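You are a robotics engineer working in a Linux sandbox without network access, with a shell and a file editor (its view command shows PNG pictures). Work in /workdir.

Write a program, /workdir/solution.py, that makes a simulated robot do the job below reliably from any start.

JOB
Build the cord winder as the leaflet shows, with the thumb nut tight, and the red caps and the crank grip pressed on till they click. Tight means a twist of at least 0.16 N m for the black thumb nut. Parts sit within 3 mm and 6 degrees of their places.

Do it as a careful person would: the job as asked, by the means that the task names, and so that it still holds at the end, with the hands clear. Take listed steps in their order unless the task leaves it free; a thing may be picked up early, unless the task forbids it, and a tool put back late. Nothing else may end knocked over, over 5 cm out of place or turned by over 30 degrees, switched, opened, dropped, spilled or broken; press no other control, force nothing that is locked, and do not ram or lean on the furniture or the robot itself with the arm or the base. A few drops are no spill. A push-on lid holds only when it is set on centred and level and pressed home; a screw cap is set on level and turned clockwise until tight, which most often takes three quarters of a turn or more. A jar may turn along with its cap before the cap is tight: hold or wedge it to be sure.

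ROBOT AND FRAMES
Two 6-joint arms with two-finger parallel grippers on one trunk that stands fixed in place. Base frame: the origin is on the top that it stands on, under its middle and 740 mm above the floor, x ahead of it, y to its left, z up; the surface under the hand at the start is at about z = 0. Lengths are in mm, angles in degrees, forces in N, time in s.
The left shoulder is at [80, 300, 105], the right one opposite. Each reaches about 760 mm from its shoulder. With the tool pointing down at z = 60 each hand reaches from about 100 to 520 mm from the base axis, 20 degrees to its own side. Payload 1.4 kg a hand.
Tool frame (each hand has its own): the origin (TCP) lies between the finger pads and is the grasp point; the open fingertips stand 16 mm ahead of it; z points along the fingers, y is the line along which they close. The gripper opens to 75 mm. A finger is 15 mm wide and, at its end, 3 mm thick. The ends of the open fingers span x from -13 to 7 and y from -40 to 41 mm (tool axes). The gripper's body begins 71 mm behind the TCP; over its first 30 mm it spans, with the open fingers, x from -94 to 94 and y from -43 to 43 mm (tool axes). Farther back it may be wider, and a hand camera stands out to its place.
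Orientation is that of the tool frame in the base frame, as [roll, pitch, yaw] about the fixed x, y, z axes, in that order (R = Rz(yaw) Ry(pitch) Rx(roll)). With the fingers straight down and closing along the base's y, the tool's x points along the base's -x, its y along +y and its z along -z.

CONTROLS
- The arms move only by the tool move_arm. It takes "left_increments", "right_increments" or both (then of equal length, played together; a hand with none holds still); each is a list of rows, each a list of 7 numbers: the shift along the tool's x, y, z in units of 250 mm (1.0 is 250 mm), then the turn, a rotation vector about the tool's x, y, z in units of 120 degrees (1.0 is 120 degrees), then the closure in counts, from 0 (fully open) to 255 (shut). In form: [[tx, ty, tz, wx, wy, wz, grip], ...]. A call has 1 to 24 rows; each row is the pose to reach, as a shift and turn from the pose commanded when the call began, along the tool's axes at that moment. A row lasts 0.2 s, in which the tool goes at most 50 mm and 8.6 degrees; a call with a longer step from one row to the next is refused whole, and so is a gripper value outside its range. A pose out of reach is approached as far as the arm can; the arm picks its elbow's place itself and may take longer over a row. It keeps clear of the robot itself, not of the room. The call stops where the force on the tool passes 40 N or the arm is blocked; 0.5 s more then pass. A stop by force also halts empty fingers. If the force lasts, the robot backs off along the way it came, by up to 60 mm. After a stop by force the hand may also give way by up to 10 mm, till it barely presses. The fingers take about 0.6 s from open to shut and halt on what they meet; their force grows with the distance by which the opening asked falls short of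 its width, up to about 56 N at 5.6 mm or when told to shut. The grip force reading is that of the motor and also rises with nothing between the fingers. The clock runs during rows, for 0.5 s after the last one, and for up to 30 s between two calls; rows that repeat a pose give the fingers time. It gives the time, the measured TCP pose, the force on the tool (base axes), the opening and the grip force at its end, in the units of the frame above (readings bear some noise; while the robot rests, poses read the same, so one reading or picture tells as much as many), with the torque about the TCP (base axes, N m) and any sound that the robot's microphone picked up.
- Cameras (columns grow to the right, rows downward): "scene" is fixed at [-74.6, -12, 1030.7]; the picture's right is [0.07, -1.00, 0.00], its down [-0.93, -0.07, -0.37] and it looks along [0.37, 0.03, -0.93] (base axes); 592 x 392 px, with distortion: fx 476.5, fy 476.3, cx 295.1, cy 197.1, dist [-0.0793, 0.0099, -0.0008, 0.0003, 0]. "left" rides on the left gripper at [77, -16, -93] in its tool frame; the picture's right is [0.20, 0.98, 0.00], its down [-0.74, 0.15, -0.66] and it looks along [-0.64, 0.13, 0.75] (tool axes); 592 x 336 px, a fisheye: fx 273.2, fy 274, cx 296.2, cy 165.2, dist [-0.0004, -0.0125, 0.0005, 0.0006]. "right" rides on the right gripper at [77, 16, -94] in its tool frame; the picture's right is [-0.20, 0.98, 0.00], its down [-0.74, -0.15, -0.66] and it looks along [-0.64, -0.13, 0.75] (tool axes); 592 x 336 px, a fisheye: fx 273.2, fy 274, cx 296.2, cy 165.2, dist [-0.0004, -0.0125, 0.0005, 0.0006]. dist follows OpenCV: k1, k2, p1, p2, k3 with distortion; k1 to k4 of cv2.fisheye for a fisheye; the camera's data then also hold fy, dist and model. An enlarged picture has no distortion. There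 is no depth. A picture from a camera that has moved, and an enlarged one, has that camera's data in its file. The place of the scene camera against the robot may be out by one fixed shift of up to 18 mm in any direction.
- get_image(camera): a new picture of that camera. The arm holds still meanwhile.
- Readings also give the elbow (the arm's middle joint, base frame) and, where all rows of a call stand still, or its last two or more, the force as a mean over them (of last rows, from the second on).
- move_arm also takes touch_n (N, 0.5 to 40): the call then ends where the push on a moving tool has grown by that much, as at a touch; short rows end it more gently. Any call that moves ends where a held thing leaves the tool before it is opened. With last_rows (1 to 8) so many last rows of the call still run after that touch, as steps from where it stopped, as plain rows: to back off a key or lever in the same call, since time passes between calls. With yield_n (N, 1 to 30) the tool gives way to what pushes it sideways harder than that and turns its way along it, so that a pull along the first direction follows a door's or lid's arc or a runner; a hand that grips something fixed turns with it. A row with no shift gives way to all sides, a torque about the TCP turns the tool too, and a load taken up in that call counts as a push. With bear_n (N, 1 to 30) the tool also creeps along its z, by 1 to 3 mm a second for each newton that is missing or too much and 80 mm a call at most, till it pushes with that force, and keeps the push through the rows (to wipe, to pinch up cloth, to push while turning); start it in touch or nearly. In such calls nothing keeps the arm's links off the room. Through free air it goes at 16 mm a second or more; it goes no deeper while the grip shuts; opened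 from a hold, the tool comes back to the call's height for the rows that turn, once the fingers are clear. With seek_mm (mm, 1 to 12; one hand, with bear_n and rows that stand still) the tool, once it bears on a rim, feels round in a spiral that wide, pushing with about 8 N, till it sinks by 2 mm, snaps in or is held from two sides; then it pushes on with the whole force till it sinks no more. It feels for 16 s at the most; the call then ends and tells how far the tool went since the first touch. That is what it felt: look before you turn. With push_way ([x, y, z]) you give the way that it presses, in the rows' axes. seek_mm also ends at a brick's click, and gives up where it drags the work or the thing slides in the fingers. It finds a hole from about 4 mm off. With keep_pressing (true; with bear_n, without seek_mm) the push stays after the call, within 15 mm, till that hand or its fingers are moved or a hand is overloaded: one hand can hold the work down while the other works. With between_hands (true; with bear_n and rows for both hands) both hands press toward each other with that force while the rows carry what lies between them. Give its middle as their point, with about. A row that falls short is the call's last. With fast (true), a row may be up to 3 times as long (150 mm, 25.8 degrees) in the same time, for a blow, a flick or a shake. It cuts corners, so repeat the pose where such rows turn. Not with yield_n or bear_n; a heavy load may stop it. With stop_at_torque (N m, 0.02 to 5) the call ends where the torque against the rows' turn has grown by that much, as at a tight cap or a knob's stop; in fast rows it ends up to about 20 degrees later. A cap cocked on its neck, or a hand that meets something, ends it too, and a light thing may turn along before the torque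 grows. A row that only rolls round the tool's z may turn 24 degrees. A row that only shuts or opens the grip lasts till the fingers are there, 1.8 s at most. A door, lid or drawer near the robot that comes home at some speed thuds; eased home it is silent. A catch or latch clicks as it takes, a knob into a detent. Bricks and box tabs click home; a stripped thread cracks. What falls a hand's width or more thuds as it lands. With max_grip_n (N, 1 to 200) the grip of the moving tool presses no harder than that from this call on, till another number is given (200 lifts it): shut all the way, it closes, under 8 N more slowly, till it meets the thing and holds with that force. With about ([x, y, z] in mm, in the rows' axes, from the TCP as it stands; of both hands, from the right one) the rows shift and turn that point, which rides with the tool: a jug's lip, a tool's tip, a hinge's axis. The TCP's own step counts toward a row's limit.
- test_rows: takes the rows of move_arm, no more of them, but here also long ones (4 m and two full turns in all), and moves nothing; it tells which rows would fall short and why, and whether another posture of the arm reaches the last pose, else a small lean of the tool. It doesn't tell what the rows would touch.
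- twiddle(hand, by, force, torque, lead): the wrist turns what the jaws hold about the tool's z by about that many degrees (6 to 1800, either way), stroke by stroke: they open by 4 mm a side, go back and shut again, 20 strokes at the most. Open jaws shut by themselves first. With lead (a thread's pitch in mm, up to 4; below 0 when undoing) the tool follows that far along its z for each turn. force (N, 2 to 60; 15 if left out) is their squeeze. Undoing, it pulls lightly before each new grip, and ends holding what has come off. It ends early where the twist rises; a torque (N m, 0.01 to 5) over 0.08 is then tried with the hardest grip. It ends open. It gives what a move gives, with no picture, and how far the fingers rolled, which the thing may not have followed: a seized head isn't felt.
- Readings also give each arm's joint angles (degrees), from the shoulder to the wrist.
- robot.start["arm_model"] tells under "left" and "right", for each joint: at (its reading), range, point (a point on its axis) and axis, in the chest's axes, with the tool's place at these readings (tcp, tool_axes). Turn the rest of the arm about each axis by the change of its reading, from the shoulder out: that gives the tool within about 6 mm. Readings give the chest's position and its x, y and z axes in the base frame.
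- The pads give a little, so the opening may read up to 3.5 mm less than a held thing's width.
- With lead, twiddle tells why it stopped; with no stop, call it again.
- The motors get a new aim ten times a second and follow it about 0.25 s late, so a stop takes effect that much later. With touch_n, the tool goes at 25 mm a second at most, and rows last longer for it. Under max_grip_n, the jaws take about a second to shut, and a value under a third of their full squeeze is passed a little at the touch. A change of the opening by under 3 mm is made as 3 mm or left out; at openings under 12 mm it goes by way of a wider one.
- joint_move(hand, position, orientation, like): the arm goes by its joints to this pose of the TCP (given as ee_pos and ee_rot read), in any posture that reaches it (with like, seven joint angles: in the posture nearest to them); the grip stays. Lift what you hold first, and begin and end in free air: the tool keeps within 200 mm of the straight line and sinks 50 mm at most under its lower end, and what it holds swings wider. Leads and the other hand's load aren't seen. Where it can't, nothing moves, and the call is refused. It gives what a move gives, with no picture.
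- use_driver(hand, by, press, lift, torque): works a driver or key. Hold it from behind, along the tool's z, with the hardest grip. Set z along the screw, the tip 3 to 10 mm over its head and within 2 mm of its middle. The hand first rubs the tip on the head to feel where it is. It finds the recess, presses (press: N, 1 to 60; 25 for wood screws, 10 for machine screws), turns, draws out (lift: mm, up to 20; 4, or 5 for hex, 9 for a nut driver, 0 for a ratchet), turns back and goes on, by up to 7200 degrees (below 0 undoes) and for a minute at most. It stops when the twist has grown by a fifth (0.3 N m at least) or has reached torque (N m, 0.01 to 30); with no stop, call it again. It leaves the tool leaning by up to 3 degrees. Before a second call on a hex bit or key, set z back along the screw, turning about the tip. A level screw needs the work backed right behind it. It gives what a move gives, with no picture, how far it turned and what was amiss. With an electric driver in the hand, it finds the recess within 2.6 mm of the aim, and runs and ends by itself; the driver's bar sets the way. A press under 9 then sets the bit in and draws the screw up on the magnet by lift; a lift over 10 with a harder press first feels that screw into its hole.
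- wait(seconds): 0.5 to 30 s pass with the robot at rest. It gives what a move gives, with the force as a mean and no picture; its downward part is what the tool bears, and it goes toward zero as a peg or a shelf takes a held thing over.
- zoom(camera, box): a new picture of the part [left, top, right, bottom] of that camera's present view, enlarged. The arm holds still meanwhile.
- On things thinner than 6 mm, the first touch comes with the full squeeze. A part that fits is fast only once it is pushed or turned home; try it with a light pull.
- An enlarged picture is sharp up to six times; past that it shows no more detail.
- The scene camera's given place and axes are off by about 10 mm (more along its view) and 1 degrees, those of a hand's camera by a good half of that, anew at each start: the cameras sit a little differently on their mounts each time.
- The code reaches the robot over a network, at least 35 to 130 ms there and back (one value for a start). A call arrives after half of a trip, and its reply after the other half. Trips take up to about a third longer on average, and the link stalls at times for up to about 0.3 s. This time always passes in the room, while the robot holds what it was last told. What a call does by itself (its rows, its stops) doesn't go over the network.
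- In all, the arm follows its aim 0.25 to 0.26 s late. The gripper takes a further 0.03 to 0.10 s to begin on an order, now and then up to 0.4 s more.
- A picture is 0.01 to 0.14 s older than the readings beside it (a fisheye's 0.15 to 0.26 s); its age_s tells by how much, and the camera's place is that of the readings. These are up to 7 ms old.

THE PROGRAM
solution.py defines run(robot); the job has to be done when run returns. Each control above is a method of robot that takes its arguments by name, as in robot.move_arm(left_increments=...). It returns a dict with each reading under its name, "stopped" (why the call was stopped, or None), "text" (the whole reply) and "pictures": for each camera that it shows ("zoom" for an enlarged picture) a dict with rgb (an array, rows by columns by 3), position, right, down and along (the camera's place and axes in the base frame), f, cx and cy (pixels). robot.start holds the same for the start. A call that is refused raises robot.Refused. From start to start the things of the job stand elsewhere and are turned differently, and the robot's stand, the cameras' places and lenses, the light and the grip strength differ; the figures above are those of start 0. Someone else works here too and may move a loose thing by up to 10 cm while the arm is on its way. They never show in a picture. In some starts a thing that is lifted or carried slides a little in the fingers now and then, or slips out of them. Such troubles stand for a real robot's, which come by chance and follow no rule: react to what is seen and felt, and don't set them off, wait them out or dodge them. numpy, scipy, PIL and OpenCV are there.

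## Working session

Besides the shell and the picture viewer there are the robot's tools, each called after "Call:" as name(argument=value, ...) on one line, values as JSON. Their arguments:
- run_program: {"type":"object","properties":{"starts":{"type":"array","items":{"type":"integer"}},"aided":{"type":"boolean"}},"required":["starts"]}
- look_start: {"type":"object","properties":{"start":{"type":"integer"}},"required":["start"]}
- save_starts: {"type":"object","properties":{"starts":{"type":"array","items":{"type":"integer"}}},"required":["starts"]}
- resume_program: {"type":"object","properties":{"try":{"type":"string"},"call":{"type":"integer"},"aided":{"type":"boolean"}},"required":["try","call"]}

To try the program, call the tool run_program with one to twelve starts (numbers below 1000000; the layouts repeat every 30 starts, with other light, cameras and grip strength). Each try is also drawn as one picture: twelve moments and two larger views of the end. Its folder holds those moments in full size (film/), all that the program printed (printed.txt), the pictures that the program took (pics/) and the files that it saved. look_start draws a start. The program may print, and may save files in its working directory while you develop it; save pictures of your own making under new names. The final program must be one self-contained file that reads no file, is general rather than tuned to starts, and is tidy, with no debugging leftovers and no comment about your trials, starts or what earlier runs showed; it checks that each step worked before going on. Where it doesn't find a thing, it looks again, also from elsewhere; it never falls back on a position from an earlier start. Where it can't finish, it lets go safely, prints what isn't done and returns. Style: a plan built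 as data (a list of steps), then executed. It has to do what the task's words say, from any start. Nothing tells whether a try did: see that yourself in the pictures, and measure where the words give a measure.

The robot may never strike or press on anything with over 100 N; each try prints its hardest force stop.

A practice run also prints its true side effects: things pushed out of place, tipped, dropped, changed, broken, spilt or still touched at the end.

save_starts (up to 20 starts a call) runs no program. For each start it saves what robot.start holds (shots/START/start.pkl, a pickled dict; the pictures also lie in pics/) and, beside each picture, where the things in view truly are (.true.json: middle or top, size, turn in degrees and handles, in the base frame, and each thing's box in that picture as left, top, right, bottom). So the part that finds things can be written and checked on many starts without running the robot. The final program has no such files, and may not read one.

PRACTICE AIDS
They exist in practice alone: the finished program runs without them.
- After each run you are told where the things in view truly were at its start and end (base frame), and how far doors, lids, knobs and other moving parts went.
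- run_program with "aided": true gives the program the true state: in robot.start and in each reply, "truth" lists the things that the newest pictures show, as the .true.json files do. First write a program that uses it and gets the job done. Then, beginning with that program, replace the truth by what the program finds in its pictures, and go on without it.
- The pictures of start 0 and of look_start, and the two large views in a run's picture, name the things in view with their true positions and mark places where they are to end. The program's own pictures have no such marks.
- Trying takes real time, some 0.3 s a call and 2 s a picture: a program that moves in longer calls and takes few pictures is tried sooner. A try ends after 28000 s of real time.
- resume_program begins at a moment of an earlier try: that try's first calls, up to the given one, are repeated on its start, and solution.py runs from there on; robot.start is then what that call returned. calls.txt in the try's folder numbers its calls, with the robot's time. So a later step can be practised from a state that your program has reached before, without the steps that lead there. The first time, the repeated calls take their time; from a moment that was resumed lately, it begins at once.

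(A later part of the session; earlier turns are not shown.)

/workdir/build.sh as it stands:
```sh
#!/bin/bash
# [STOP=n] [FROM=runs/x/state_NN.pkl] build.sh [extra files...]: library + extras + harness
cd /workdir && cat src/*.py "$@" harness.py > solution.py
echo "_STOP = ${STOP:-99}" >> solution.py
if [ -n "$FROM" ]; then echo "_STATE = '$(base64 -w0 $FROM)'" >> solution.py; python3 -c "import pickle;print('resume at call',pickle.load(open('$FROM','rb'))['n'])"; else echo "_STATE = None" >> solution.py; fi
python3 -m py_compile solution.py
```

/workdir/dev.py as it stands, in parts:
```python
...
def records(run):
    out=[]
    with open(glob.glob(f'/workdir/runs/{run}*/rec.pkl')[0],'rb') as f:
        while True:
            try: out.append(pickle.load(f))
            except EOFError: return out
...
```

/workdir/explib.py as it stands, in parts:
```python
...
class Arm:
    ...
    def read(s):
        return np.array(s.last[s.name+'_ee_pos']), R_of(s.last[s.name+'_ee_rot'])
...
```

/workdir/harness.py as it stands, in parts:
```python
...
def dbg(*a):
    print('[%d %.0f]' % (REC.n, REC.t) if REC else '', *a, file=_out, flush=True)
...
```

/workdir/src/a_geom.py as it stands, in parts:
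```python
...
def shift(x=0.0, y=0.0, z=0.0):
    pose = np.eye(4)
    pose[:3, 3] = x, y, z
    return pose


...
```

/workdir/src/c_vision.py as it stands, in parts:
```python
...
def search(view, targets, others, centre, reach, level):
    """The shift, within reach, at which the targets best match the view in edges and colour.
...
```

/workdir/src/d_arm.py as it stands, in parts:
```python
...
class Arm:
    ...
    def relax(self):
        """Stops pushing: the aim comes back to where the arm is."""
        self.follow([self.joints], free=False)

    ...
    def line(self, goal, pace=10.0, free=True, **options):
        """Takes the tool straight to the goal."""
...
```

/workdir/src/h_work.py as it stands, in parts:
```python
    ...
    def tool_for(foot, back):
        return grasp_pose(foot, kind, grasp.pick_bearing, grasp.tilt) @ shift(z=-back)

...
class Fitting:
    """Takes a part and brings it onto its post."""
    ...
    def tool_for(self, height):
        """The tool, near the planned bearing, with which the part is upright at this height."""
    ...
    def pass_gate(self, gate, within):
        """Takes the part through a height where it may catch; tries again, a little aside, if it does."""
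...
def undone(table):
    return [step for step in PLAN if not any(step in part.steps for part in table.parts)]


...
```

View /workdir/tmp/a.png

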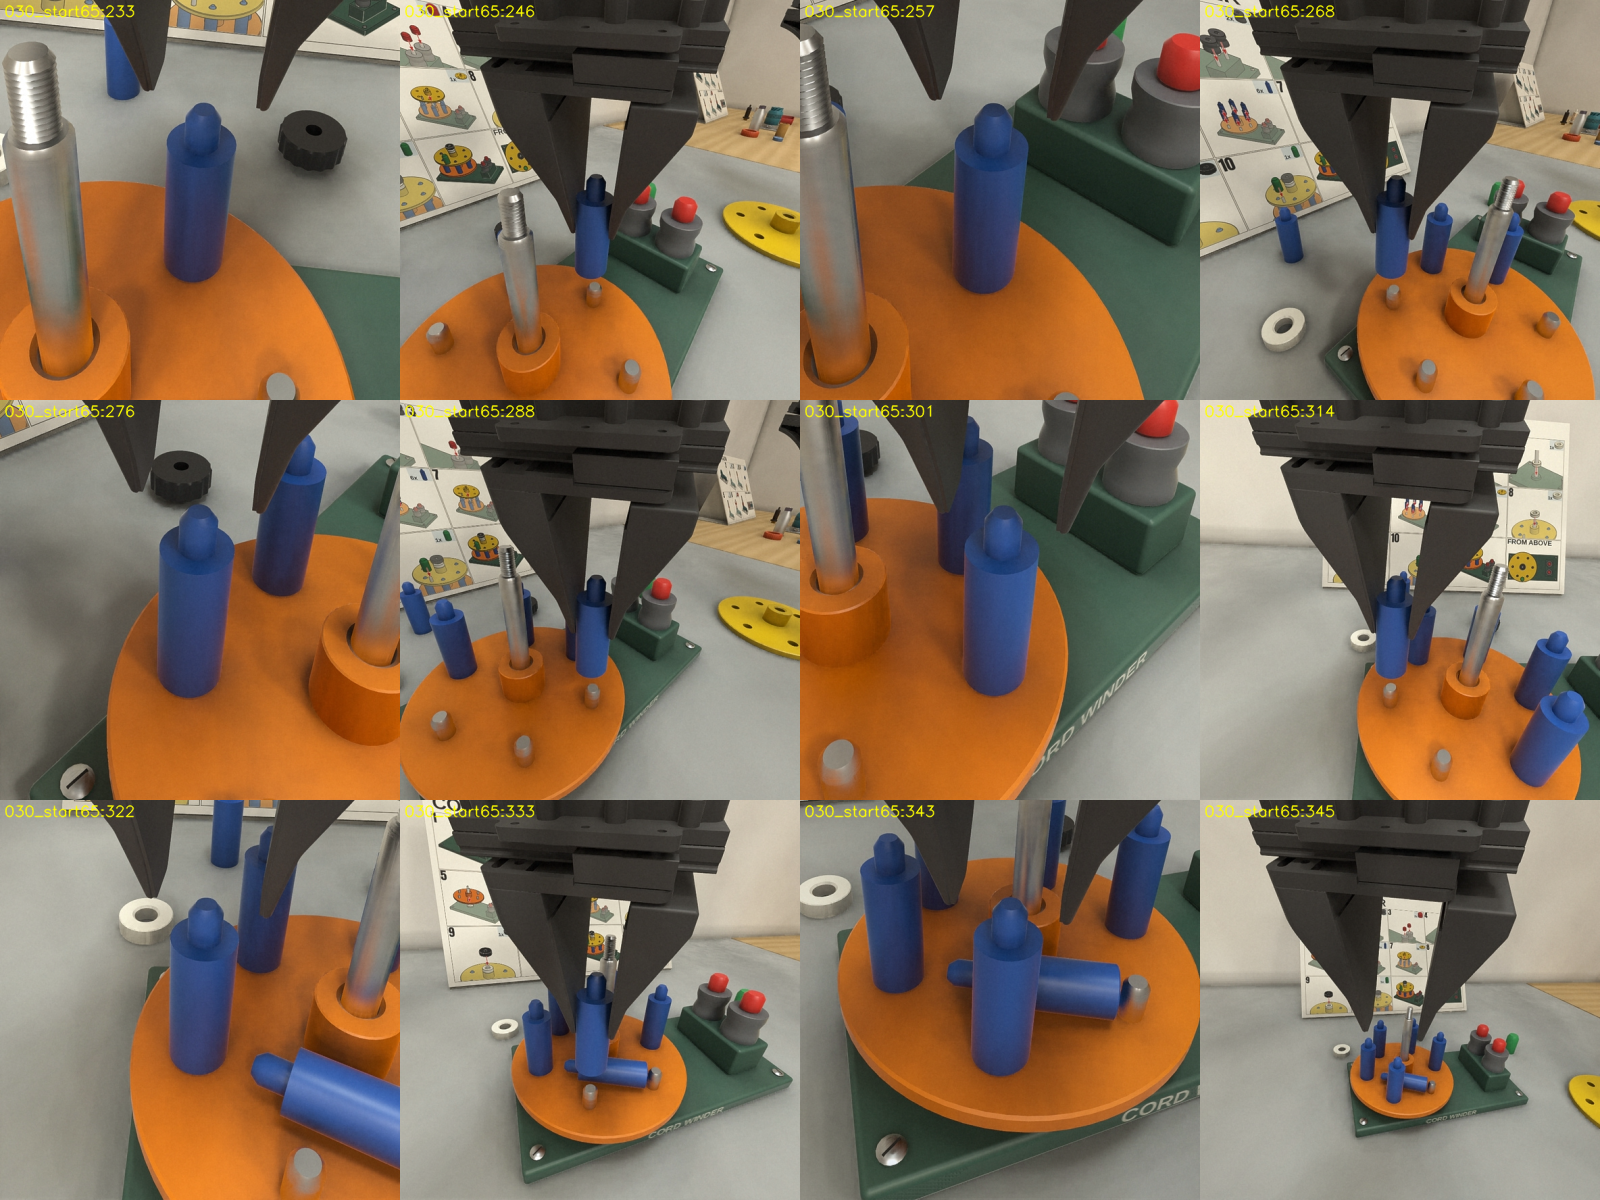

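```bash
cd /workdir && python3 - <<'EOF'
exec(open('dev.py').read())
R=records('030_start65')
for n in range(313,323): print(n,R[n][0],{k:(len(v) if isinstance(v,list) else v) for k,v in R[n][1].items()},R[n][2].get('t'),R[n][2].get('left_ee_pos'),R[n][2].get('left_ee_rot'),R[n][2].get('left_force'),R[n][2].get('left_width'))
calls=[(R[n][0],R[n][1]) for n in range(315,323)]
open('solution.py','w').write('CALLS=%r\n'%calls+'''
def run(robot):
    def show(tag):
        r=robot.get_image(camera="left")
        print(tag,r.get('t'),[t['middle'] for t in r['truth'] if 'peg' in str(t.get('name',t))and 'middle' in t])
    show('start')
    for k,(name,kw) in enumerate(CALLS):
        r=getattr(robot,name)(**kw); show(315+k)
''')
EOF
python3 -c "
import json,glob
print(open(glob.glob('/workdir/shots/0/pics/*left.true.json')[0]).read()[:500])"
```

```text
313 move_arm {'left_increments': 17} 411.4 [330.1, 47.6, 117.5] [-179.9, 18.9, 163.1] [3.1, -2.1, 1.1] 18.6
314 zoom {'camera': 'left', 'box': 4} None None None None None
315 move_arm {'left_increments': 4} 413.4 [328.8, 46.8, 104.6] [-179.7, 19.7, 163.5] [3.0, -0.9, 1.5] 18.6
316 zoom {'camera': 'left', 'box': 4} None None None None None
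317 move_arm {'left_increments': 7} 415.8 [329.4, 47.0, 90.5] [179.1, 17.9, 163.2] [-0.6, 1.3, -0.2] 18.6
318 move_arm {'left_increments': 3} 416.9 [329.2, 46.8, 82.6] [-179.7, 19.4, 163.6] [1.1, -0.8, 1.3] 18.6
319 move_arm {'left_increments': 2} 417.9 [329.5, 47.2, 82.9] [-179.9, 19.5, 163.5] [-1.9, 1.6, 0.4] 18.6
320 move_arm {'left_increments': 2} 419.0 [330.3, 46.6, 83.0] [-179.8, 19.7, 163.6] [0.2, -0.5, 0.4] 28.5
321 move_arm {'left_increments': 6} 420.8 [330.5, 46.7, 118.3] [-179.9, 19.7, 163.5] [0.0, 0.1, -2.7] 28.5
322 zoom {'camera': 'left', 'box': 4} None None None None None
{"time_s": 0.0, "things": [{"name": "orange disc", "centre": [220.0, 218.0, 16.0], "size": [150.0, 150.0, 32.0], "yaw": -95.0, "tilt": 0, "foot_top_z": [0.0, 32.0], "box": [115, -135, 390, -38]}, {"name": "yellow disc", "centre": [274.0, -310.0, 14.0], "size": [150.0, 150.0, 28.0], "yaw": -92.0, "tilt": 0, "foot_top_z": [0.0, 28.0]}, {"name": "white ring", "centre": [504.0, 40.0, 5.0], "size": [30.0, 30.0, 10.0], "yaw": -77.0, "tilt": 0, "foot_top_z": [0.0, 10.0], "box": [44, 121, 68, 152]}, {"n
```

```bash
cd /workdir && python3 - <<'EOF'
s=open('solution.py').read()
s=s[:s.index('def run')]+'''def run(robot):
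    def show(tag):
        r=robot.get_image(camera="left")
        T=r['truth']; T=T['things'] if isinstance(T,dict) else T
        print(tag,[(t['centre'],t['tilt']) for t in T if ('peg' in t['name'] or 'orange' in t['name']) and t['centre'][0]<345])
    show('start')
    for k,(name,kw) in enumerate(CALLS):
        r=getattr(robot,name)(**kw); show(315+k)
'''
open('solution.py','w').write(s)
EOF
```

```text
(no output)
```

Call:
resume_program(try="030_start65", call=314, aided=true)

```text
start 65: the program ran to its end; ended at 422 s after 17 calls; force stops 0; side effects: none; picture: runs/031_start65/film.png
truly, at the start (base frame, mm): orange disc middle [197.0, 149.0, 16.0], turned -118.0 degrees; yellow disc middle [225.0, -338.0, 14.0], turned -115.0 degrees; white ring middle [441.0, 75.0, 5.0], turned -109.0 degrees; white ring middle [461.0, 21.0, 5.0], turned -77.0 degrees; blue peg middle [548.0, 200.0, 31.0], turned -104.0 degrees; blue peg middle [398.0, 163.0, 31.0], turned -69.0 degrees; blue peg middle [514.0, 26.0, 31.0], turned -83.0 degrees; blue peg middle [432.0, 270.0, 31.0], turned -63.0 degrees; blue peg middle [461.0, 163.0, 31.0], turned -78.0 degrees; blue peg middle [400.0, 212.0, 31.0], turned -118.0 degrees; grey roller middle [461.0, -226.0, 15.0], turned -90.0 degrees; grey roller middle [375.0, -350.0, 15.0], turned -103.0 degrees; black thumb nut middle [474.0, -84.0, 9.0], turned -111.0 degrees; green crank grip middle [395.0, -260.0, 20.0], turned -103.0 degrees; red cap middle [540.0, -247.0, 8.0], turned -120.0 degrees; red cap middle [425.0, -392.0, 8.0], turned -53.0 degrees
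truly, at the end (base frame, mm): orange disc middle [333.0, -5.0, 46.0], turned -88.0 degrees; yellow disc middle [225.0, -338.0, 14.0], turned -115.0 degrees; white ring middle [441.0, 75.0, 5.0], turned -109.0 degrees; blue peg middle [331.0, 47.0, 69.0], turned -106.0 degrees; blue peg middle [335.0, -57.0, 69.0], turned -108.0 degrees; blue peg middle [514.0, 26.0, 31.0], turned -83.0 degrees; blue peg middle [378.0, 22.0, 69.0], turned -120.0 degrees; blue peg middle [289.0, -32.0, 69.0], turned -115.0 degrees; blue peg middle [379.0, -30.0, 69.0], turned -108.0 degrees; grey roller middle [312.0, -145.0, 61.0], turned -80.0 degrees; grey roller middle [354.0, -145.0, 61.0], turned -67.0 degrees; black thumb nut middle [474.0, -84.0, 9.0], turned -111.0 degrees; green crank grip middle [395.0, -260.0, 20.0], turned -103.0 degrees; red cap middle [312.0, -145.0, 85.0], turned -97.0 degrees; red cap middle [354.0, -145.0, 85.0], turned -17.0 degrees; leaflet middle [672.0, -57.0, 133.0], turned -90.0 degrees
start [([333.0, -5.0, 46.0], 0), ([333.0, 48.0, 104.0], 1), ([334.0, -56.0, 69.0], 0), ([289.0, -31.0, 69.0], 0)]
315 [([333.0, -5.0, 46.0], 0), ([332.0, 47.0, 91.0], 0), ([334.0, -56.0, 69.0], 0), ([289.0, -31.0, 69.0], 0)]
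316 [([333.0, -5.0, 46.0], 0), ([332.0, 47.0, 91.0], 0), ([334.0, -56.0, 69.0], 0), ([289.0, -31.0, 69.0], 0)]
317 [([333.0, -5.0, 46.0], 0), ([332.0, 47.0, 78.0], 2), ([335.0, -56.0, 69.0], 0), ([289.0, -32.0, 69.0], 0)]
318 [([333.0, -5.0, 46.0], 0), ([331.0, 47.0, 69.0], 0), ([335.0, -57.0, 69.0], 0), ([289.0, -32.0, 69.0], 0)]
319 [([333.0, -5.0, 46.0], 0), ([331.0, 47.0, 69.0], 0), ([335.0, -57.0, 69.0], 0), ([289.0, -32.0, 69.0], 0)]
320 [([333.0, -5.0, 46.0], 0), ([331.0, 47.0, 69.0], 0), ([335.0, -57.0, 69.0], 0), ([289.0, -32.0, 69.0], 0)]
321 [([333.0, -5.0, 46.0], 0), ([331.0, 47.0, 69.0], 0), ([335.0, -57.0, 69.0], 0), ([289.0, -32.0, 69.0], 0)]
322 [([333.0, -5.0, 46.0], 0), ([331.0, 47.0, 69.0], 0), ([335.0, -57.0, 69.0], 0), ([289.0, -32.0, 69.0], 0)]
```

```bash
cd /workdir && cat > solution.py <<'EOF'
def run(robot):
    for k in range(3):
        r=robot.get_image(camera="left")
        T=r['truth']; T=T['things'] if isinstance(T,dict) else T
        print(k,[(t['centre'],t['tilt']) for t in T if ('peg' in t['name'] or 'orange' in t['name']) and t['centre'][0]<345])
EOF
```

```text
(no output)
```

Call:
resume_program(try="030_start65", call=318, aided=true)

```text
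start 65: the program ran to its end; ended at 417 s after 3 calls; force stops 0; side effects: wind peg0 is still touched; picture: runs/032_start65/film.png
truly, at the start (base frame, mm): orange disc middle [197.0, 149.0, 16.0], turned -118.0 degrees; yellow disc middle [225.0, -338.0, 14.0], turned -115.0 degrees; white ring middle [441.0, 75.0, 5.0], turned -109.0 degrees; white ring middle [461.0, 21.0, 5.0], turned -77.0 degrees; blue peg middle [548.0, 200.0, 31.0], turned -104.0 degrees; blue peg middle [398.0, 163.0, 31.0], turned -69.0 degrees; blue peg middle [514.0, 26.0, 31.0], turned -83.0 degrees; blue peg middle [432.0, 270.0, 31.0], turned -63.0 degrees; blue peg middle [461.0, 163.0, 31.0], turned -78.0 degrees; blue peg middle [400.0, 212.0, 31.0], turned -118.0 degrees; grey roller middle [461.0, -226.0, 15.0], turned -90.0 degrees; grey roller middle [375.0, -350.0, 15.0], turned -103.0 degrees; black thumb nut middle [474.0, -84.0, 9.0], turned -111.0 degrees; green crank grip middle [395.0, -260.0, 20.0], turned -103.0 degrees; red cap middle [540.0, -247.0, 8.0], turned -120.0 degrees; red cap middle [425.0, -392.0, 8.0], turned -53.0 degrees
truly, at the end (base frame, mm): orange disc middle [333.0, -5.0, 46.0], turned -89.0 degrees; yellow disc middle [225.0, -338.0, 14.0], turned -115.0 degrees; white ring middle [441.0, 75.0, 5.0], turned -109.0 degrees; blue peg middle [332.0, 47.0, 69.0], turned -106.0 degrees; blue peg middle [334.0, -57.0, 69.0], turned -109.0 degrees; blue peg middle [514.0, 26.0, 31.0], turned -83.0 degrees; blue peg middle [378.0, 22.0, 69.0], turned -120.0 degrees; blue peg middle [289.0, -32.0, 69.0], turned -115.0 degrees; blue peg middle [379.0, -30.0, 69.0], turned -109.0 degrees; grey roller middle [312.0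, -145.0, 61.0], turned -80.0 degrees; grey roller middle [354.0, -145.0, 61.0], turned -67.0 degrees; black thumb nut middle [474.0, -84.0, 9.0], turned -111.0 degrees; green crank grip middle [395.0, -260.0, 20.0], turned -103.0 degrees; red cap middle [312.0, -145.0, 85.0], turned -97.0 degrees; red cap middle [354.0, -145.0, 85.0], turned -17.0 degrees; leaflet middle [672.0, -57.0, 133.0], turned -90.0 degrees
0 [([333.0, -5.0, 46.0], 0), ([332.0, 47.0, 69.0], 0), ([334.0, -57.0, 69.0], 0), ([289.0, -32.0, 69.0], 0)]
1 [([333.0, -5.0, 46.0], 0), ([332.0, 47.0, 69.0], 0), ([334.0, -57.0, 69.0], 0), ([289.0, -32.0, 69.0], 0)]
2 [([333.0, -5.0, 46.0], 0), ([332.0, 47.0, 69.0], 0), ([334.0, -57.0, 69.0], 0), ([289.0, -32.0, 69.0], 0)]
```

Call:
resume_program(try="030_start65", call=320, aided=true)

```text
start 65: the program ran to its end; ended at 419 s after 3 calls; force stops 0; side effects: none; picture: runs/033_start65/film.png
truly, at the start (base frame, mm): orange disc middle [197.0, 149.0, 16.0], turned -118.0 degrees; yellow disc middle [225.0, -338.0, 14.0], turned -115.0 degrees; white ring middle [441.0, 75.0, 5.0], turned -109.0 degrees; white ring middle [461.0, 21.0, 5.0], turned -77.0 degrees; blue peg middle [548.0, 200.0, 31.0], turned -104.0 degrees; blue peg middle [398.0, 163.0, 31.0], turned -69.0 degrees; blue peg middle [514.0, 26.0, 31.0], turned -83.0 degrees; blue peg middle [432.0, 270.0, 31.0], turned -63.0 degrees; blue peg middle [461.0, 163.0, 31.0], turned -78.0 degrees; blue peg middle [400.0, 212.0, 31.0], turned -118.0 degrees; grey roller middle [461.0, -226.0, 15.0], turned -90.0 degrees; grey roller middle [375.0, -350.0, 15.0], turned -103.0 degrees; black thumb nut middle [474.0, -84.0, 9.0], turned -111.0 degrees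; green crank grip middle [395.0, -260.0, 20.0], turned -103.0 degrees; red cap middle [540.0, -247.0, 8.0], turned -120.0 degrees; red cap middle [425.0, -392.0, 8.0], turned -53.0 degrees
truly, at the end (base frame, mm): orange disc middle [333.0, -5.0, 46.0], turned -89.0 degrees; yellow disc middle [225.0, -338.0, 14.0], turned -115.0 degrees; white ring middle [441.0, 75.0, 5.0], turned -109.0 degrees; blue peg middle [332.0, 47.0, 69.0], turned -106.0 degrees; blue peg middle [334.0, -52.0, 77.0], turned -119.0 degrees; blue peg middle [514.0, 26.0, 31.0], turned -83.0 degrees; blue peg middle [377.0, 21.0, 69.0], turned -124.0 degrees; blue peg middle [309.0, 16.0, 48.0], turned 161.0 degrees; blue peg middle [378.0, -30.0, 69.0], turned -107.0 degrees; grey roller middle [312.0, -145.0, 61.0], turned -80.0 degrees; grey roller middle [354.0, -145.0, 61.0], turned -67.0 degrees; black thumb nut middle [474.0, -84.0, 9.0], turned -111.0 degrees; green crank grip middle [395.0, -260.0, 20.0], turned -103.0 degrees; red cap middle [312.0, -145.0, 85.0], turned -97.0 degrees; red cap middle [354.0, -145.0, 85.0], turned -17.0 degrees; leaflet middle [672.0, -57.0, 133.0], turned -90.0 degrees
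0 [([333.0, -5.0, 46.0], 0), ([332.0, 47.0, 69.0], 0), ([334.0, -52.0, 77.0], 11), ([309.0, 16.0, 48.0], 90)]
1 [([333.0, -5.0, 46.0], 0), ([332.0, 47.0, 69.0], 0), ([334.0, -52.0, 77.0], 11), ([309.0, 16.0, 48.0], 90)]
2 [([333.0, -5.0, 46.0], 0), ([332.0, 47.0, 69.0], 0), ([334.0, -52.0, 77.0], 11), ([309.0, 16.0, 48.0], 90)]
```

Call:
resume_program(try="030_start65", call=319, aided=true)

```text
start 65: the program ran to its end; ended at 418 s after 3 calls; force stops 0; side effects: wind peg0 is still touched; picture: runs/034_start65/film.png
truly, at the start (base frame, mm): orange disc middle [197.0, 149.0, 16.0], turned -118.0 degrees; yellow disc middle [225.0, -338.0, 14.0], turned -115.0 degrees; white ring middle [441.0, 75.0, 5.0], turned -109.0 degrees; white ring middle [461.0, 21.0, 5.0], turned -77.0 degrees; blue peg middle [548.0, 200.0, 31.0], turned -104.0 degrees; blue peg middle [398.0, 163.0, 31.0], turned -69.0 degrees; blue peg middle [514.0, 26.0, 31.0], turned -83.0 degrees; blue peg middle [432.0, 270.0, 31.0], turned -63.0 degrees; blue peg middle [461.0, 163.0, 31.0], turned -78.0 degrees; blue peg middle [400.0, 212.0, 31.0], turned -118.0 degrees; grey roller middle [461.0, -226.0, 15.0], turned -90.0 degrees; grey roller middle [375.0, -350.0, 15.0], turned -103.0 degrees; black thumb nut middle [474.0, -84.0, 9.0], turned -111.0 degrees; green crank grip middle [395.0, -260.0, 20.0], turned -103.0 degrees; red cap middle [540.0, -247.0, 8.0], turned -120.0 degrees; red cap middle [425.0, -392.0, 8.0], turned -53.0 degrees
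truly, at the end (base frame, mm): orange disc middle [333.0, -5.0, 46.0], turned -89.0 degrees; yellow disc middle [225.0, -338.0, 14.0], turned -115.0 degrees; white ring middle [441.0, 75.0, 5.0], turned -109.0 degrees; blue peg middle [332.0, 47.0, 71.0], turned -106.0 degrees; blue peg middle [334.0, -52.0, 77.0], turned -119.0 degrees; blue peg middle [514.0, 26.0, 31.0], turned -83.0 degrees; blue peg middle [377.0, 21.0, 69.0], turned -124.0 degrees; blue peg middle [309.0, 16.0, 48.0], turned 161.0 degrees; blue peg middle [378.0, -30.0, 69.0], turned -107.0 degrees; grey roller middle [312.0, -145.0, 61.0], turned -80.0 degrees; grey roller middle [354.0, -145.0, 61.0], turned -67.0 degrees; black thumb nut middle [474.0, -84.0, 9.0], turned -111.0 degrees; green crank grip middle [395.0, -260.0, 20.0], turned -103.0 degrees; red cap middle [312.0, -145.0, 85.0], turned -97.0 degrees; red cap middle [354.0, -145.0, 85.0], turned -17.0 degrees; leaflet middle [672.0, -57.0, 133.0], turned -90.0 degrees
0 [([333.0, -5.0, 46.0], 0), ([332.0, 47.0, 71.0], 0), ([334.0, -52.0, 77.0], 11), ([309.0, 16.0, 48.0], 90)]
1 [([333.0, -5.0, 46.0], 0), ([332.0, 47.0, 71.0], 0), ([334.0, -52.0, 77.0], 11), ([309.0, 16.0, 48.0], 90)]
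2 [([333.0, -5.0, 46.0], 0), ([332.0, 47.0, 71.0], 0), ([334.0, -52.0, 77.0], 11), ([309.0, 16.0, 48.0], 90)]
```

```bash
cd /workdir && cat > x6.py <<'EOF'
def experiment(arms, table):
    step = undone(table)[0]
    f = Fitting(arms, table, step, 0); arm = f.arm
    for gate, within in step.gates: f.pass_gate(gate, within)
    rng = np.random.default_rng(1)
    def show(tag):
        T = arm.robot.get_image(camera=arm.name)['truth']; T = T['things'] if isinstance(T, dict) else T
        dbg('SHOW', tag, '%.1f' % f.height, sorted((t['centre'], t['tilt'], t['yaw']) for t in T if 'peg' in t['name'] and t['centre'][0] < 390))
    for mode, low in (('hover', 4), ('press', -1.5)):
        for k in range(300):
            arm.line(shift(*rng.normal(0, 0.4, 2)) @ f.tool_for(step.seat + low + 3), pace=4, free=False)
            arm.line(shift(*rng.normal(0, 0.4, 2)) @ f.tool_for(step.seat + low), pace=4, free=False)
            arm.relax()
            if k % 25 == 24: show((mode, k))
EOF
FROM=runs/030_start65/state_10.pkl ./build.sh x6.py
```

```text
resume at call 301
```

Call:
resume_program(try="030_start65", call=301, aided=true)

```text
start 65: the program ran to its end; ended at 2484 s after 1842 calls; force stops 0; side effects: wind peg0 is still touched; picture: runs/035_start65/film.png
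truly, at the start (base frame, mm): orange disc middle [197.0, 149.0, 16.0], turned -118.0 degrees; yellow disc middle [225.0, -338.0, 14.0], turned -115.0 degrees; white ring middle [441.0, 75.0, 5.0], turned -109.0 degrees; white ring middle [461.0, 21.0, 5.0], turned -77.0 degrees; blue peg middle [548.0, 200.0, 31.0], turned -104.0 degrees; blue peg middle [398.0, 163.0, 31.0], turned -69.0 degrees; blue peg middle [514.0, 26.0, 31.0], turned -83.0 degrees; blue peg middle [432.0, 270.0, 31.0], turned -63.0 degrees; blue peg middle [461.0, 163.0, 31.0], turned -78.0 degrees; blue peg middle [400.0, 212.0, 31.0], turned -118.0 degrees; grey roller middle [461.0, -226.0, 15.0], turned -90.0 degrees; grey roller middle [375.0, -350.0, 15.0], turned -103.0 degrees; black thumb nut middle [474.0, -84.0, 9.0], turned -111.0 degrees; green crank grip middle [395.0, -260.0, 20.0], turned -103.0 degrees; red cap middle [540.0, -247.0, 8.0], turned -120.0 degrees; red cap middle [425.0, -392.0, 8.0], turned -53.0 degrees
truly, at the end (base frame, mm): orange disc middle [333.0, -5.0, 46.0], turned -87.0 degrees; yellow disc middle [225.0, -338.0, 14.0], turned -115.0 degrees; white ring middle [441.0, 75.0, 5.0], turned -109.0 degrees; blue peg middle [331.0, 47.0, 69.0], turned -110.0 degrees; blue peg middle [336.0, -57.0, 69.0], turned -85.0 degrees; blue peg middle [514.0, 26.0, 31.0], turned -83.0 degrees; blue peg middle [377.0, 24.0, 69.0], turned -101.0 degrees; blue peg middle [289.0, -33.0, 69.0], turned -83.0 degrees; blue peg middle [379.0, -28.0, 69.0], turned -98.0 degrees; grey roller middle [312.0, -145.0, 61.0], turned -80.0 degrees; grey roller middle [354.0, -145.0, 61.0], turned -67.0 degrees; black thumb nut middle [474.0, -84.0, 9.0], turned -111.0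 degrees; green crank grip middle [395.0, -260.0, 20.0], turned -103.0 degrees; red cap middle [312.0, -145.0, 85.0], turned -97.0 degrees; red cap middle [354.0, -145.0, 85.0], turned -17.0 degrees; leaflet middle [672.0, -57.0, 133.0], turned -90.0 degrees
```

```bash
cd /workdir && grep -E "SHOW|STOPPED|Trace" runs/035_start65/out.txt | cut -c1-260
```

```text
[395 507] SHOW ('hover', 24) 11.0 [([289.0, -33.0, 69.0], 0, -104.0), ([331.0, 47.0, 72.0], 3, -109.0), ([336.0, -57.0, 69.0], 0, -98.0), ([377.0, 24.0, 69.0], 0, -106.0), ([379.0, -28.0, 69.0], 0, -101.0)]
[471 592] SHOW ('hover', 49) 12.0 [([289.0, -33.0, 69.0], 0, -104.0), ([331.0, 47.0, 74.0], 2, -109.0), ([336.0, -56.0, 69.0], 0, -98.0), ([377.0, 24.0, 69.0], 0, -106.0), ([379.0, -28.0, 69.0], 0, -100.0)]
[547 679] SHOW ('hover', 74) 12.4 [([290.0, -33.0, 69.0], 0, -104.0), ([331.0, 47.0, 74.0], 2, -110.0), ([336.0, -56.0, 69.0], 0, -98.0), ([377.0, 24.0, 69.0], 0, -106.0), ([380.0, -28.0, 69.0], 0, -100.0)]
[623 767] SHOW ('hover', 99) 13.1 [([290.0, -33.0, 69.0], 0, -104.0), ([331.0, 47.0, 75.0], 2, -110.0), ([336.0, -56.0, 69.0], 0, -97.0), ([376.0, 24.0, 69.0], 0, -106.0), ([380.0, -27.0, 69.0], 0, -100.0)]
[699 853] SHOW ('hover', 124) 12.3 [([290.0, -32.0, 69.0], 0, -104.0), ([331.0, 47.0, 74.0], 2, -110.0), ([336.0, -56.0, 69.0], 0, -98.0), ([377.0, 24.0, 69.0], 0, -106.0), ([380.0, -28.0, 69.0], 0, -100.0)]
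[775 940] SHOW ('hover', 149) 12.9 [([290.0, -33.0, 69.0], 0, -104.0), ([331.0, 47.0, 74.0], 2, -110.0), ([336.0, -56.0, 69.0], 0, -98.0), ([377.0, 24.0, 69.0], 0, -106.0), ([380.0, -28.0, 69.0], 0, -100.0)]
[851 1026] SHOW ('hover', 174) 11.5 [([290.0, -33.0, 69.0], 0, -104.0), ([331.0, 47.0, 73.0], 2, -110.0), ([336.0, -56.0, 69.0], 0, -98.0), ([377.0, 25.0, 69.0], 0, -106.0), ([380.0, -27.0, 69.0], 0, -100.0)]
[927 1113] SHOW ('hover', 199) 11.7 [([290.0, -33.0, 69.0], 0, -104.0), ([331.0, 47.0, 73.0], 2, -110.0), ([336.0, -56.0, 69.0], 0, -98.0), ([377.0, 25.0, 69.0], 0, -106.0), ([380.0, -27.0, 69.0], 0, -100.0)]
[1003 1201] SHOW ('hover', 224) 12.3 [([290.0, -33.0, 69.0], 0, -103.0), ([331.0, 47.0, 74.0], 2, -110.0), ([337.0, -56.0, 69.0], 0, -97.0), ([377.0, 25.0, 69.0], 0, -106.0), ([380.0, -27.0, 69.0], 0, -100.0)]
[1079 1288] SHOW ('hover', 249) 10.1 [([290.0, -33.0, 69.0], 0, -103.0), ([331.0, 47.0, 72.0], 2, -110.0), ([337.0, -56.0, 69.0], 0, -97.0), ([376.0, 25.0, 69.0], 0, -105.0), ([380.0, -27.0, 69.0], 0, -99.0)]
[1155 1374] SHOW ('hover', 274) 11.5 [([290.0, -33.0, 69.0], 0, -103.0), ([331.0, 47.0, 73.0], 2, -110.0), ([336.0, -56.0, 69.0], 0, -97.0), ([377.0, 25.0, 69.0], 0, -106.0), ([380.0, -27.0, 69.0], 0, -100.0)]
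[1231 1461] SHOW ('hover', 299) 11.6 [([290.0, -33.0, 69.0], 0, -104.0), ([331.0, 47.0, 73.0], 2, -110.0), ([336.0, -56.0, 69.0], 0, -97.0), ([377.0, 25.0, 69.0], 0, -106.0), ([380.0, -27.0, 69.0], 0, -100.0)]
[1307 1544] SHOW ('press', 24) 7.9 [([289.0, -32.0, 69.0], 0, -104.0), ([331.0, 47.0, 69.0], 2, -110.0), ([336.0, -56.0, 69.0], 0, -98.0), ([377.0, 24.0, 69.0], 0, -106.0), ([379.0, -28.0, 69.0], 0, -100.0)]
[1383 1629] SHOW ('press', 49) 7.9 [([289.0, -32.0, 69.0], 0, -105.0), ([331.0, 47.0, 69.0], 2, -110.0), ([335.0, -56.0, 69.0], 0, -98.0), ([377.0, 23.0, 69.0], 0, -107.0), ([379.0, -29.0, 69.0], 0, -101.0)]
[1459 1713] SHOW ('press', 74) 7.5 [([289.0, -32.0, 70.0], 1, -105.0), ([331.0, 47.0, 69.0], 2, -110.0), ([335.0, -56.0, 70.0], 1, -99.0), ([377.0, 23.0, 69.0], 1, -107.0), ([379.0, -29.0, 69.0], 1, -101.0)]
[1535 1798] SHOW ('press', 99) 7.6 [([289.0, -32.0, 69.0], 0, -105.0), ([332.0, 47.0, 69.0], 2, -110.0), ([335.0, -56.0, 69.0], 0, -99.0), ([377.0, 23.0, 69.0], 0, -107.0), ([379.0, -29.0, 69.0], 0, -101.0)]
[1611 1882] SHOW ('press', 124) 7.6 [([289.0, -32.0, 69.0], 0, -105.0), ([331.0, 47.0, 69.0], 2, -110.0), ([335.0, -56.0, 70.0], 0, -99.0), ([377.0, 23.0, 69.0], 0, -107.0), ([379.0, -29.0, 69.0], 0, -101.0)]
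[1687 1967] SHOW ('press', 149) 7.9 [([289.0, -32.0, 69.0], 0, -105.0), ([331.0, 47.0, 69.0], 2, -110.0), ([335.0, -57.0, 69.0], 0, -99.0), ([377.0, 23.0, 69.0], 0, -107.0), ([379.0, -29.0, 69.0], 0, -101.0)]
[1763 2052] SHOW ('press', 174) 7.8 [([289.0, -32.0, 69.0], 0, -105.0), ([331.0, 47.0, 69.0], 2, -110.0), ([335.0, -57.0, 69.0], 0, -99.0), ([377.0, 23.0, 69.0], 0, -107.0), ([379.0, -29.0, 69.0], 0, -101.0)]
[1839 2138] SHOW ('press', 199) 7.7 [([289.0, -32.0, 69.0], 0, -106.0), ([332.0, 47.0, 69.0], 2, -110.0), ([334.0, -57.0, 69.0], 0, -100.0), ([377.0, 22.0, 69.0], 0, -107.0), ([379.0, -30.0, 69.0], 0, -102.0)]
[1915 2225] SHOW ('press', 224) 7.8 [([289.0, -32.0, 69.0], 0, -105.0), ([331.0, 47.0, 69.0], 2, -110.0), ([335.0, -57.0, 69.0], 0, -99.0), ([377.0, 23.0, 69.0], 0, -107.0), ([379.0, -29.0, 69.0], 0, -101.0)]
[1991 2311] SHOW ('press', 249) 7.8 [([290.0, -33.0, 69.0], 0, -82.0), ([331.0, 47.0, 69.0], 2, -110.0), ([336.0, -57.0, 69.0], 0, -85.0), ([376.0, 24.0, 69.0], 0, -101.0), ([379.0, -28.0, 69.0], 0, -98.0)]
[2067 2399] SHOW ('press', 274) 7.9 [([289.0, -33.0, 69.0], 0, -83.0), ([331.0, 47.0, 69.0], 2, -110.0), ([336.0, -57.0, 69.0], 0, -85.0), ([377.0, 23.0, 69.0], 0, -101.0), ([379.0, -28.0, 69.0], 0, -98.0)]
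[2143 2484] SHOW ('press', 299) 7.6 [([289.0, -33.0, 69.0], 0, -83.0), ([331.0, 47.0, 69.0], 2, -110.0), ([336.0, -57.0, 69.0], 0, -85.0), ([377.0, 24.0, 69.0], 0, -101.0), ([379.0, -28.0, 69.0], 0, -98.0)]
```

```bash
cd /workdir && python3 - <<'EOF'
import glob,re
import numpy as np
for d in sorted(glob.glob('runs/02[679]_*')+glob.glob('runs/030_*')):
    step=None; first=False; ev=[]
    for l in open(d+'/out.txt'):
        if ' STEP ' in l or ' ASIDE ' in l: step=' '.join(l.split()[3:6]); first=True
        m=re.search(r'\[(\d+) \d+\] held q (\S+) change \[(.*?)\] \[(.*?)\]',l)
        if m:
            s=np.array(m.group(3).split(),float); r=np.array(m.group(4).split(),float)
            if np.linalg.norm(s)>(4 if first else 2.0) or np.linalg.norm(r[:2])>3: ev.append('%s@%s%s q%s %s %s'%(step,m.group(1),'F'*first,m.group(2),np.round(s,1),np.round(r,0)))
            first=False
        if 'TROUBLE' in l and ('was' in l or 'moved' in l): ev.append(l.strip()[:60])
    if ev: print(d[5:]); [print('    ',e) for e in ev[:6]]
EOF
```

```text
026_start32
     [211 271] TROUBLE a white ring had to be moved to get a good
026_start33
     [162 202] TROUBLE a white ring isn't where it was
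     [224 285] TROUBLE a orange disc isn't where it was
     [439 573] TROUBLE the right arm was stopped: stopped in row 
026_start37
     [126 158] TROUBLE a red cap isn't where it was
027_start12
     [61 78] TROUBLE the grey roller isn't where it was
     thumb nut on@422F q0.65 [-3.4 -0.3  3.8] [-0. -0.  0.]
027_start14
     blue peg 5@327F q0.89 [ 1.1  0.3 -4.2] [0. 0. 0.]
     thumb nut on@442 q0.80 [-1.8 -0.4  2.1] [ 0. -0.  0.]
027_start15
     [61 75] TROUBLE the grey roller isn't where it was
     blue peg 2@269 q0.78 [-1.5 -0.5  3.2] [ 0. -2. -0.]
     blue peg 2@315 q0.84 [ 1.4 -0.1 -2.8] [ 0.  2. -0.]
     blue peg 5@390F q0.86 [ 2.1  0.6 -6.2] [-0.  0. -1.]
     blue peg 6@420 q0.93 [ 2.3  0.6 -4. ] [-0.  1. -0.]
027_start16
     [350 447] TROUBLE the yellow disc has been moved
027_start17
     [190 234] TROUBLE the orange disc isn't where it was
     thumb nut on@532 q0.73 [-3.3 -0.5  3.8] [ 0. -0. -0.]
     green crank grip@656F q0.63 [ 2.  -0.9 -6.3] [-1.  0.  0.]
027_start18
     [61 72] TROUBLE the grey roller isn't where it was
029_start41
     blue peg 6@358F q0.85 [ 1.8 -0.1 -5.4] [-0.  1. -1.]
029_start45
     blue peg 5@319 q0.93 [ 1.9 -0.3 -1.8] [0. 0. 0.]
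029_start48
     [154 186] TROUBLE the white ring isn't where it was
029_start49
     blue peg 6@355 q0.92 [ 1.2 -0.3 -2.7] [0. 1. 0.]
     green crank grip@566 q0.55 [-3.3 -0.6  4. ] [-0. -5. -0.]
     green crank grip@570 q0.90 [ 1.2  0.  -0.5] [-0.  5.  0.]
029_start64
     grey roller 1@71 q0.76 [-1.8 -0.2  2.4] [ 0. -1.  0.]
030_start60
     thumb nut on@462 q0.79 [ 1.5 -0.   4.2] [-0. -0. -0.]
030_start66
     grey roller 2@97F q0.63 [ 2.  -0.3  5.4] [ 0. -1.  1.]
     blue peg 1@229 q0.86 [ 1.5 -0.5 -2.8] [ 0.  1. -0.]
     blue peg 6@343 q0.89 [ 1.6 -0.7 -4. ] [ 0. -1. -0.]
030_start69
     [365 459] TROUBLE the yellow disc isn't where it was
030_start71
     blue peg 6@339 q0.91 [ 1.6 -0.5 -3.2] [0. 1. 0.]
```

```bash
cd /workdir && cat src/a_geom.py
```

```text
"""Builds the cord winder with both arms, guided by the hand cameras.

Each hand camera is first calibrated on its own fingers and each arm on the base plate, whose
middle is the origin of the working frame. Lengths are in mm; poses are 4 x 4 matrices.
"""
import math
from functools import cached_property

import cv2
import numpy as np
from scipy.optimize import least_squares
from scipy.spatial import ConvexHull, cKDTree
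from scipy.spatial.transform import Rotation

UP = np.array([0.0, 0.0, 1.0])
FAR = 30.0


# ------------------------------------------------------------------ poses

def shift(x=0.0, y=0.0, z=0.0):
    pose = np.eye(4)
    pose[:3, 3] = x, y, z
    return pose


def spin(axis, degrees):
    """A turn about the x (0), y (1) or z (2) axis."""
    pose = np.eye(4)
    i, j = (axis + 1) % 3, (axis + 2) % 3
    pose[i, i] = pose[j, j] = math.cos(math.radians(degrees))
    pose[j, i] = math.sin(math.radians(degrees))
    pose[i, j] = -pose[j, i]
    return pose


def inverse(pose):
    result = np.eye(4)
    result[:3, :3] = pose[:3, :3].T
    result[:3, 3] = -pose[:3, 3] @ pose[:3, :3]
    return result


def carry(pose, points):
    return np.asarray(points, float) @ pose[:3, :3].T + pose[:3, 3]


def motion(step, centre):
    """The move that turns by step[3:] (radians) about centre and shifts by step[:3]."""
    pose = np.eye(4)
    pose[:3, :3] = cv2.Rodrigues(np.array(step[3:], float))[0]
    pose[:3, 3] = centre + np.asarray(step[:3]) - pose[:3, :3] @ centre
    return pose


def step_of(pose, centre):
    """The inverse of motion()."""
    turn = Rotation.from_matrix(pose[:3, :3]).as_rotvec()
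    return np.r_[carry(pose, centre) - centre, turn]


def unit(vectors):
    return vectors / (np.linalg.norm(vectors, axis=-1, keepdims=True) + 1e-12)


def heading(vector):
    return math.degrees(math.atan2(vector[1], vector[0]))


def wrap(degrees, period=360.0):
    return (degrees + period / 2) % period - period / 2


def lean(pose):
    """The angle between the pose's z axis and the vertical."""
    return math.degrees(math.acos(np.clip(pose[2, 2], -1, 1)))


def aligning(axis, target):
    """The shortest turn (a rotation vector) that takes one unit vector to another."""
    normal = np.cross(axis, target)
    return unit(normal) * math.atan2(np.linalg.norm(normal), axis @ target)


# ------------------------------------------------------------------ arm kinematics

SIDES = {"left": 1, "right": -1}
FINGERS_DOWN = spin(1, 180)
WRIST_TO_TOOL = FINGERS_DOWN @ shift(44, 0, 166.25)
UPPER_ARM, FOREARM, FOREARM_RISE, WRIST_LINK = 264.0, 245.0, 60.0, 74.0
JOINT_LOW = np.array([-140, -80, 8, -85, 8, -113])
JOINT_HIGH = np.array([165, 110, 168, 85, 172, 113])


def links(side, q):
    """Poses of the shoulder, the elbow, the forearm's end, the wrist and the tool."""
    shoulder = shift(60, 300 * side, 105) @ spin(2, -side * q[0]) @ shift(20)
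    elbow = shoulder @ spin(1, q[1]) @ shift(z=UPPER_ARM)
    forearm = elbow @ spin(1, q[2] - 90) @ shift(FOREARM, 0, FOREARM_RISE)
    wrist = forearm @ spin(1, q[3] - 90) @ shift(z=-WRIST_LINK)
    tool = wrist @ spin(0, side * (q[4] - 90)) @ spin(2, side * q[5]) @ WRIST_TO_TOOL
    return shoulder, elbow, forearm, wrist, tool


def solve_joints(side, tool):
    """Joint angles for a tool pose; not numbers where it is out of reach."""
    wrist = shift(-60, -300 * side, -105) @ tool @ inverse(WRIST_TO_TOOL)
    swing = heading(wrist[:2, 3])
    wrist = spin(2, -swing) @ wrist
    pitch = math.atan2(wrist[0, 2], wrist[2, 2])
    out = wrist[0, 3] + WRIST_LINK * math.sin(pitch) - 20
    up = wrist[2, 3] + WRIST_LINK * math.cos(pitch)
    span = math.hypot(out, up)
    cosine = (UPPER_ARM ** 2 + span ** 2 - FOREARM ** 2 - FOREARM_RISE ** 2) / (2 * UPPER_ARM * span)
    if abs(cosine) > 1:
        return np.full(6, np.nan)
    upper = math.atan2(out, up) - math.acos(cosine)
    fore = math.atan2(out - UPPER_ARM * math.sin(upper), up - UPPER_ARM * math.cos(upper))
    fore += math.atan2(FOREARM_RISE, FOREARM)
    q = np.degrees([0, upper, fore - upper, pitch - fore, -side * math.asin(np.clip(wrist[1, 2], -1, 1)),
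                    side * math.atan2(wrist[1, 0], wrist[1, 1])])
    return q + [-side * swing, 0, 0, 180, 90, 0]


def joint_room(q):
    """Degrees left to the nearest joint limit; negative where the pose is out of reach."""
    return -90.0 if np.isnan(q[0]) else float(np.minimum(q - JOINT_LOW, JOINT_HIGH - q).min())


def hand_pose(position, bearing, tilt):
    """The tool at position, its fingers leaning by tilt from straight down toward the bearing."""
    return shift(*position) @ spin(2, bearing) @ spin(1, -tilt) @ FINGERS_DOWN


# ------------------------------------------------------------------ solids

class Solid:
    """A convex piece of a thing.

    Its colour is None where it only hides what lies behind it; rim is the height of an edge that
    shows even where it isn't on the outline.
    """

    def __init__(self, points, colour=None, rim=np.nan):
        self.points, self.colour = np.array(points, float), colour
        hull = ConvexHull(self.points)
        self.faces = hull.equations
        face = np.repeat(np.arange(len(self.faces)), 3)
        corner = np.tile([0, 1, 2], len(self.faces))
        other = hull.neighbors.ravel()
        flatness = np.sum(self.faces[face, :3] * self.faces[other, :3], axis=1)
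        real = (face < other) & (flatness < 1 - 1e-9)
        ends = np.c_[hull.simplices[face, (corner + 1) % 3], hull.simplices[face, (corner + 2) % 3]]
        self.edges, self.edge_faces = ends[real], np.c_[face, other][real]
        self.creased = np.all(self.points[self.edges, 2] == rim, axis=1)
        self.planes = self.faces[np.unique(self.faces.round(5), axis=0, return_index=True)[1]]
        self.centre = (self.points.min(0) + self.points.max(0)) / 2
        self.radius = np.linalg.norm(self.points - self.centre, axis=1).max()

    @cached_property
    def cloud(self):
        """Points some 5 mm apart that stand for the solid where clearances are reckoned."""
        low, high = self.points.min(0), self.points.max(0)
        axes = [np.linspace(a, b, int((b - a) / 5) + 2) for a, b in zip(low, high)]
        grid = np.stack(np.meshgrid(*axes), axis=-1).reshape(-1, 3)
        depth = grid @ self.planes[:, :3].T + self.planes[:, 3]
        onto = grid - self.planes[depth.argmax(1), :3] * depth.max(1)[:, None]
        points = np.vstack([self.points, onto[np.abs(depth.max(1)) < 3]])
        return points[np.unique(np.round(points / 4), axis=0, return_index=True)[1]]

    def distance(self, points):
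        """At least how far the nearest of the points is; negative where one lies inside."""
        spans = np.linalg.norm(points - self.centre, axis=1) - self.radius
        near = points[spans < FAR]
        return min(FAR, (near @ self.planes[:, :3].T + self.planes[:, 3]).max(1).min()) if len(near) else FAR

    def entry(self, origin, rays):
        """How far each ray runs before it enters the solid."""
        result = np.full(len(rays), np.inf)
        offset = self.centre - origin
        near = np.flatnonzero(offset @ offset - (rays @ offset) ** 2 < self.radius ** 2)
        if len(near):
            slope = rays[near] @ self.planes[:, :3].T + 1e-12
            run = -(self.planes[:, :3] @ origin + self.planes[:, 3]) / slope
            enter = np.where(slope < 0, run, -np.inf).max(1)
            leave = np.where(slope > 0, run, np.inf).min(1)
            result[near] = np.where((enter < leave) & (enter > 0), enter, np.inf)
        return result


def lathe(profile, at=(0.0, 0.0)):
    """Corners of a turned piece whose profile is a list of (radius, height)."""
    count = 16 + 4 * int(3 * math.sqrt(max(radius for radius, _ in profile)))
    angle = np.arange(count) * 2 * math.pi / count
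    return np.vstack([np.c_[at[0] + radius * np.cos(angle), at[1] + radius * np.sin(angle),
                            np.full(count, height)] for radius, height in profile])


def block(low, high, rounding=0.0):
    """Corners of a box with rounded edges."""
    low, high = np.array(low, float), np.array(high, float)
    signs = np.array([(x, y, z) for x in (-1, 1) for y in (-1, 1) for z in (-1, 1)])
    fan = [np.roll(way, k) for way in ((1, 0, 0), (1, 1, 0), (1, 0.41, 0), (0.41, 1, 0), (1, 1, 1))
           for k in range(3)]
    corner = (high - low) / 2 - rounding + unit(np.array(fan)) * rounding
    return np.unique(((low + high) / 2 + signs[:, None] * corner).reshape(-1, 3), axis=0)


def hole(radius, height, at=(0.0, 0.0)):
    """The mouth of a hole in a face that looks up, just under that face."""
    return Solid(lathe([(radius - 0.5, height - 0.02), (radius, height + 0.02)], at), "hole")


def around(radius, first=0.0):
    """Six places evenly spread on a circle."""
    return [(radius * math.cos(angle), radius * math.sin(angle))
            for angle in np.radians(first + 60 * np.arange(6))]


class Body:
    def __init__(self, solids, pose):
        self.solids, self.pose = solids, pose

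    def moved(self, move):
        return Body(self.solids, move @ self.pose)

    def corners(self):
        return carry(self.pose, np.vstack([solid.points for solid in self.solids]))

    def cloud(self):
        return carry(self.pose, np.vstack([solid.cloud for solid in self.solids]))
```

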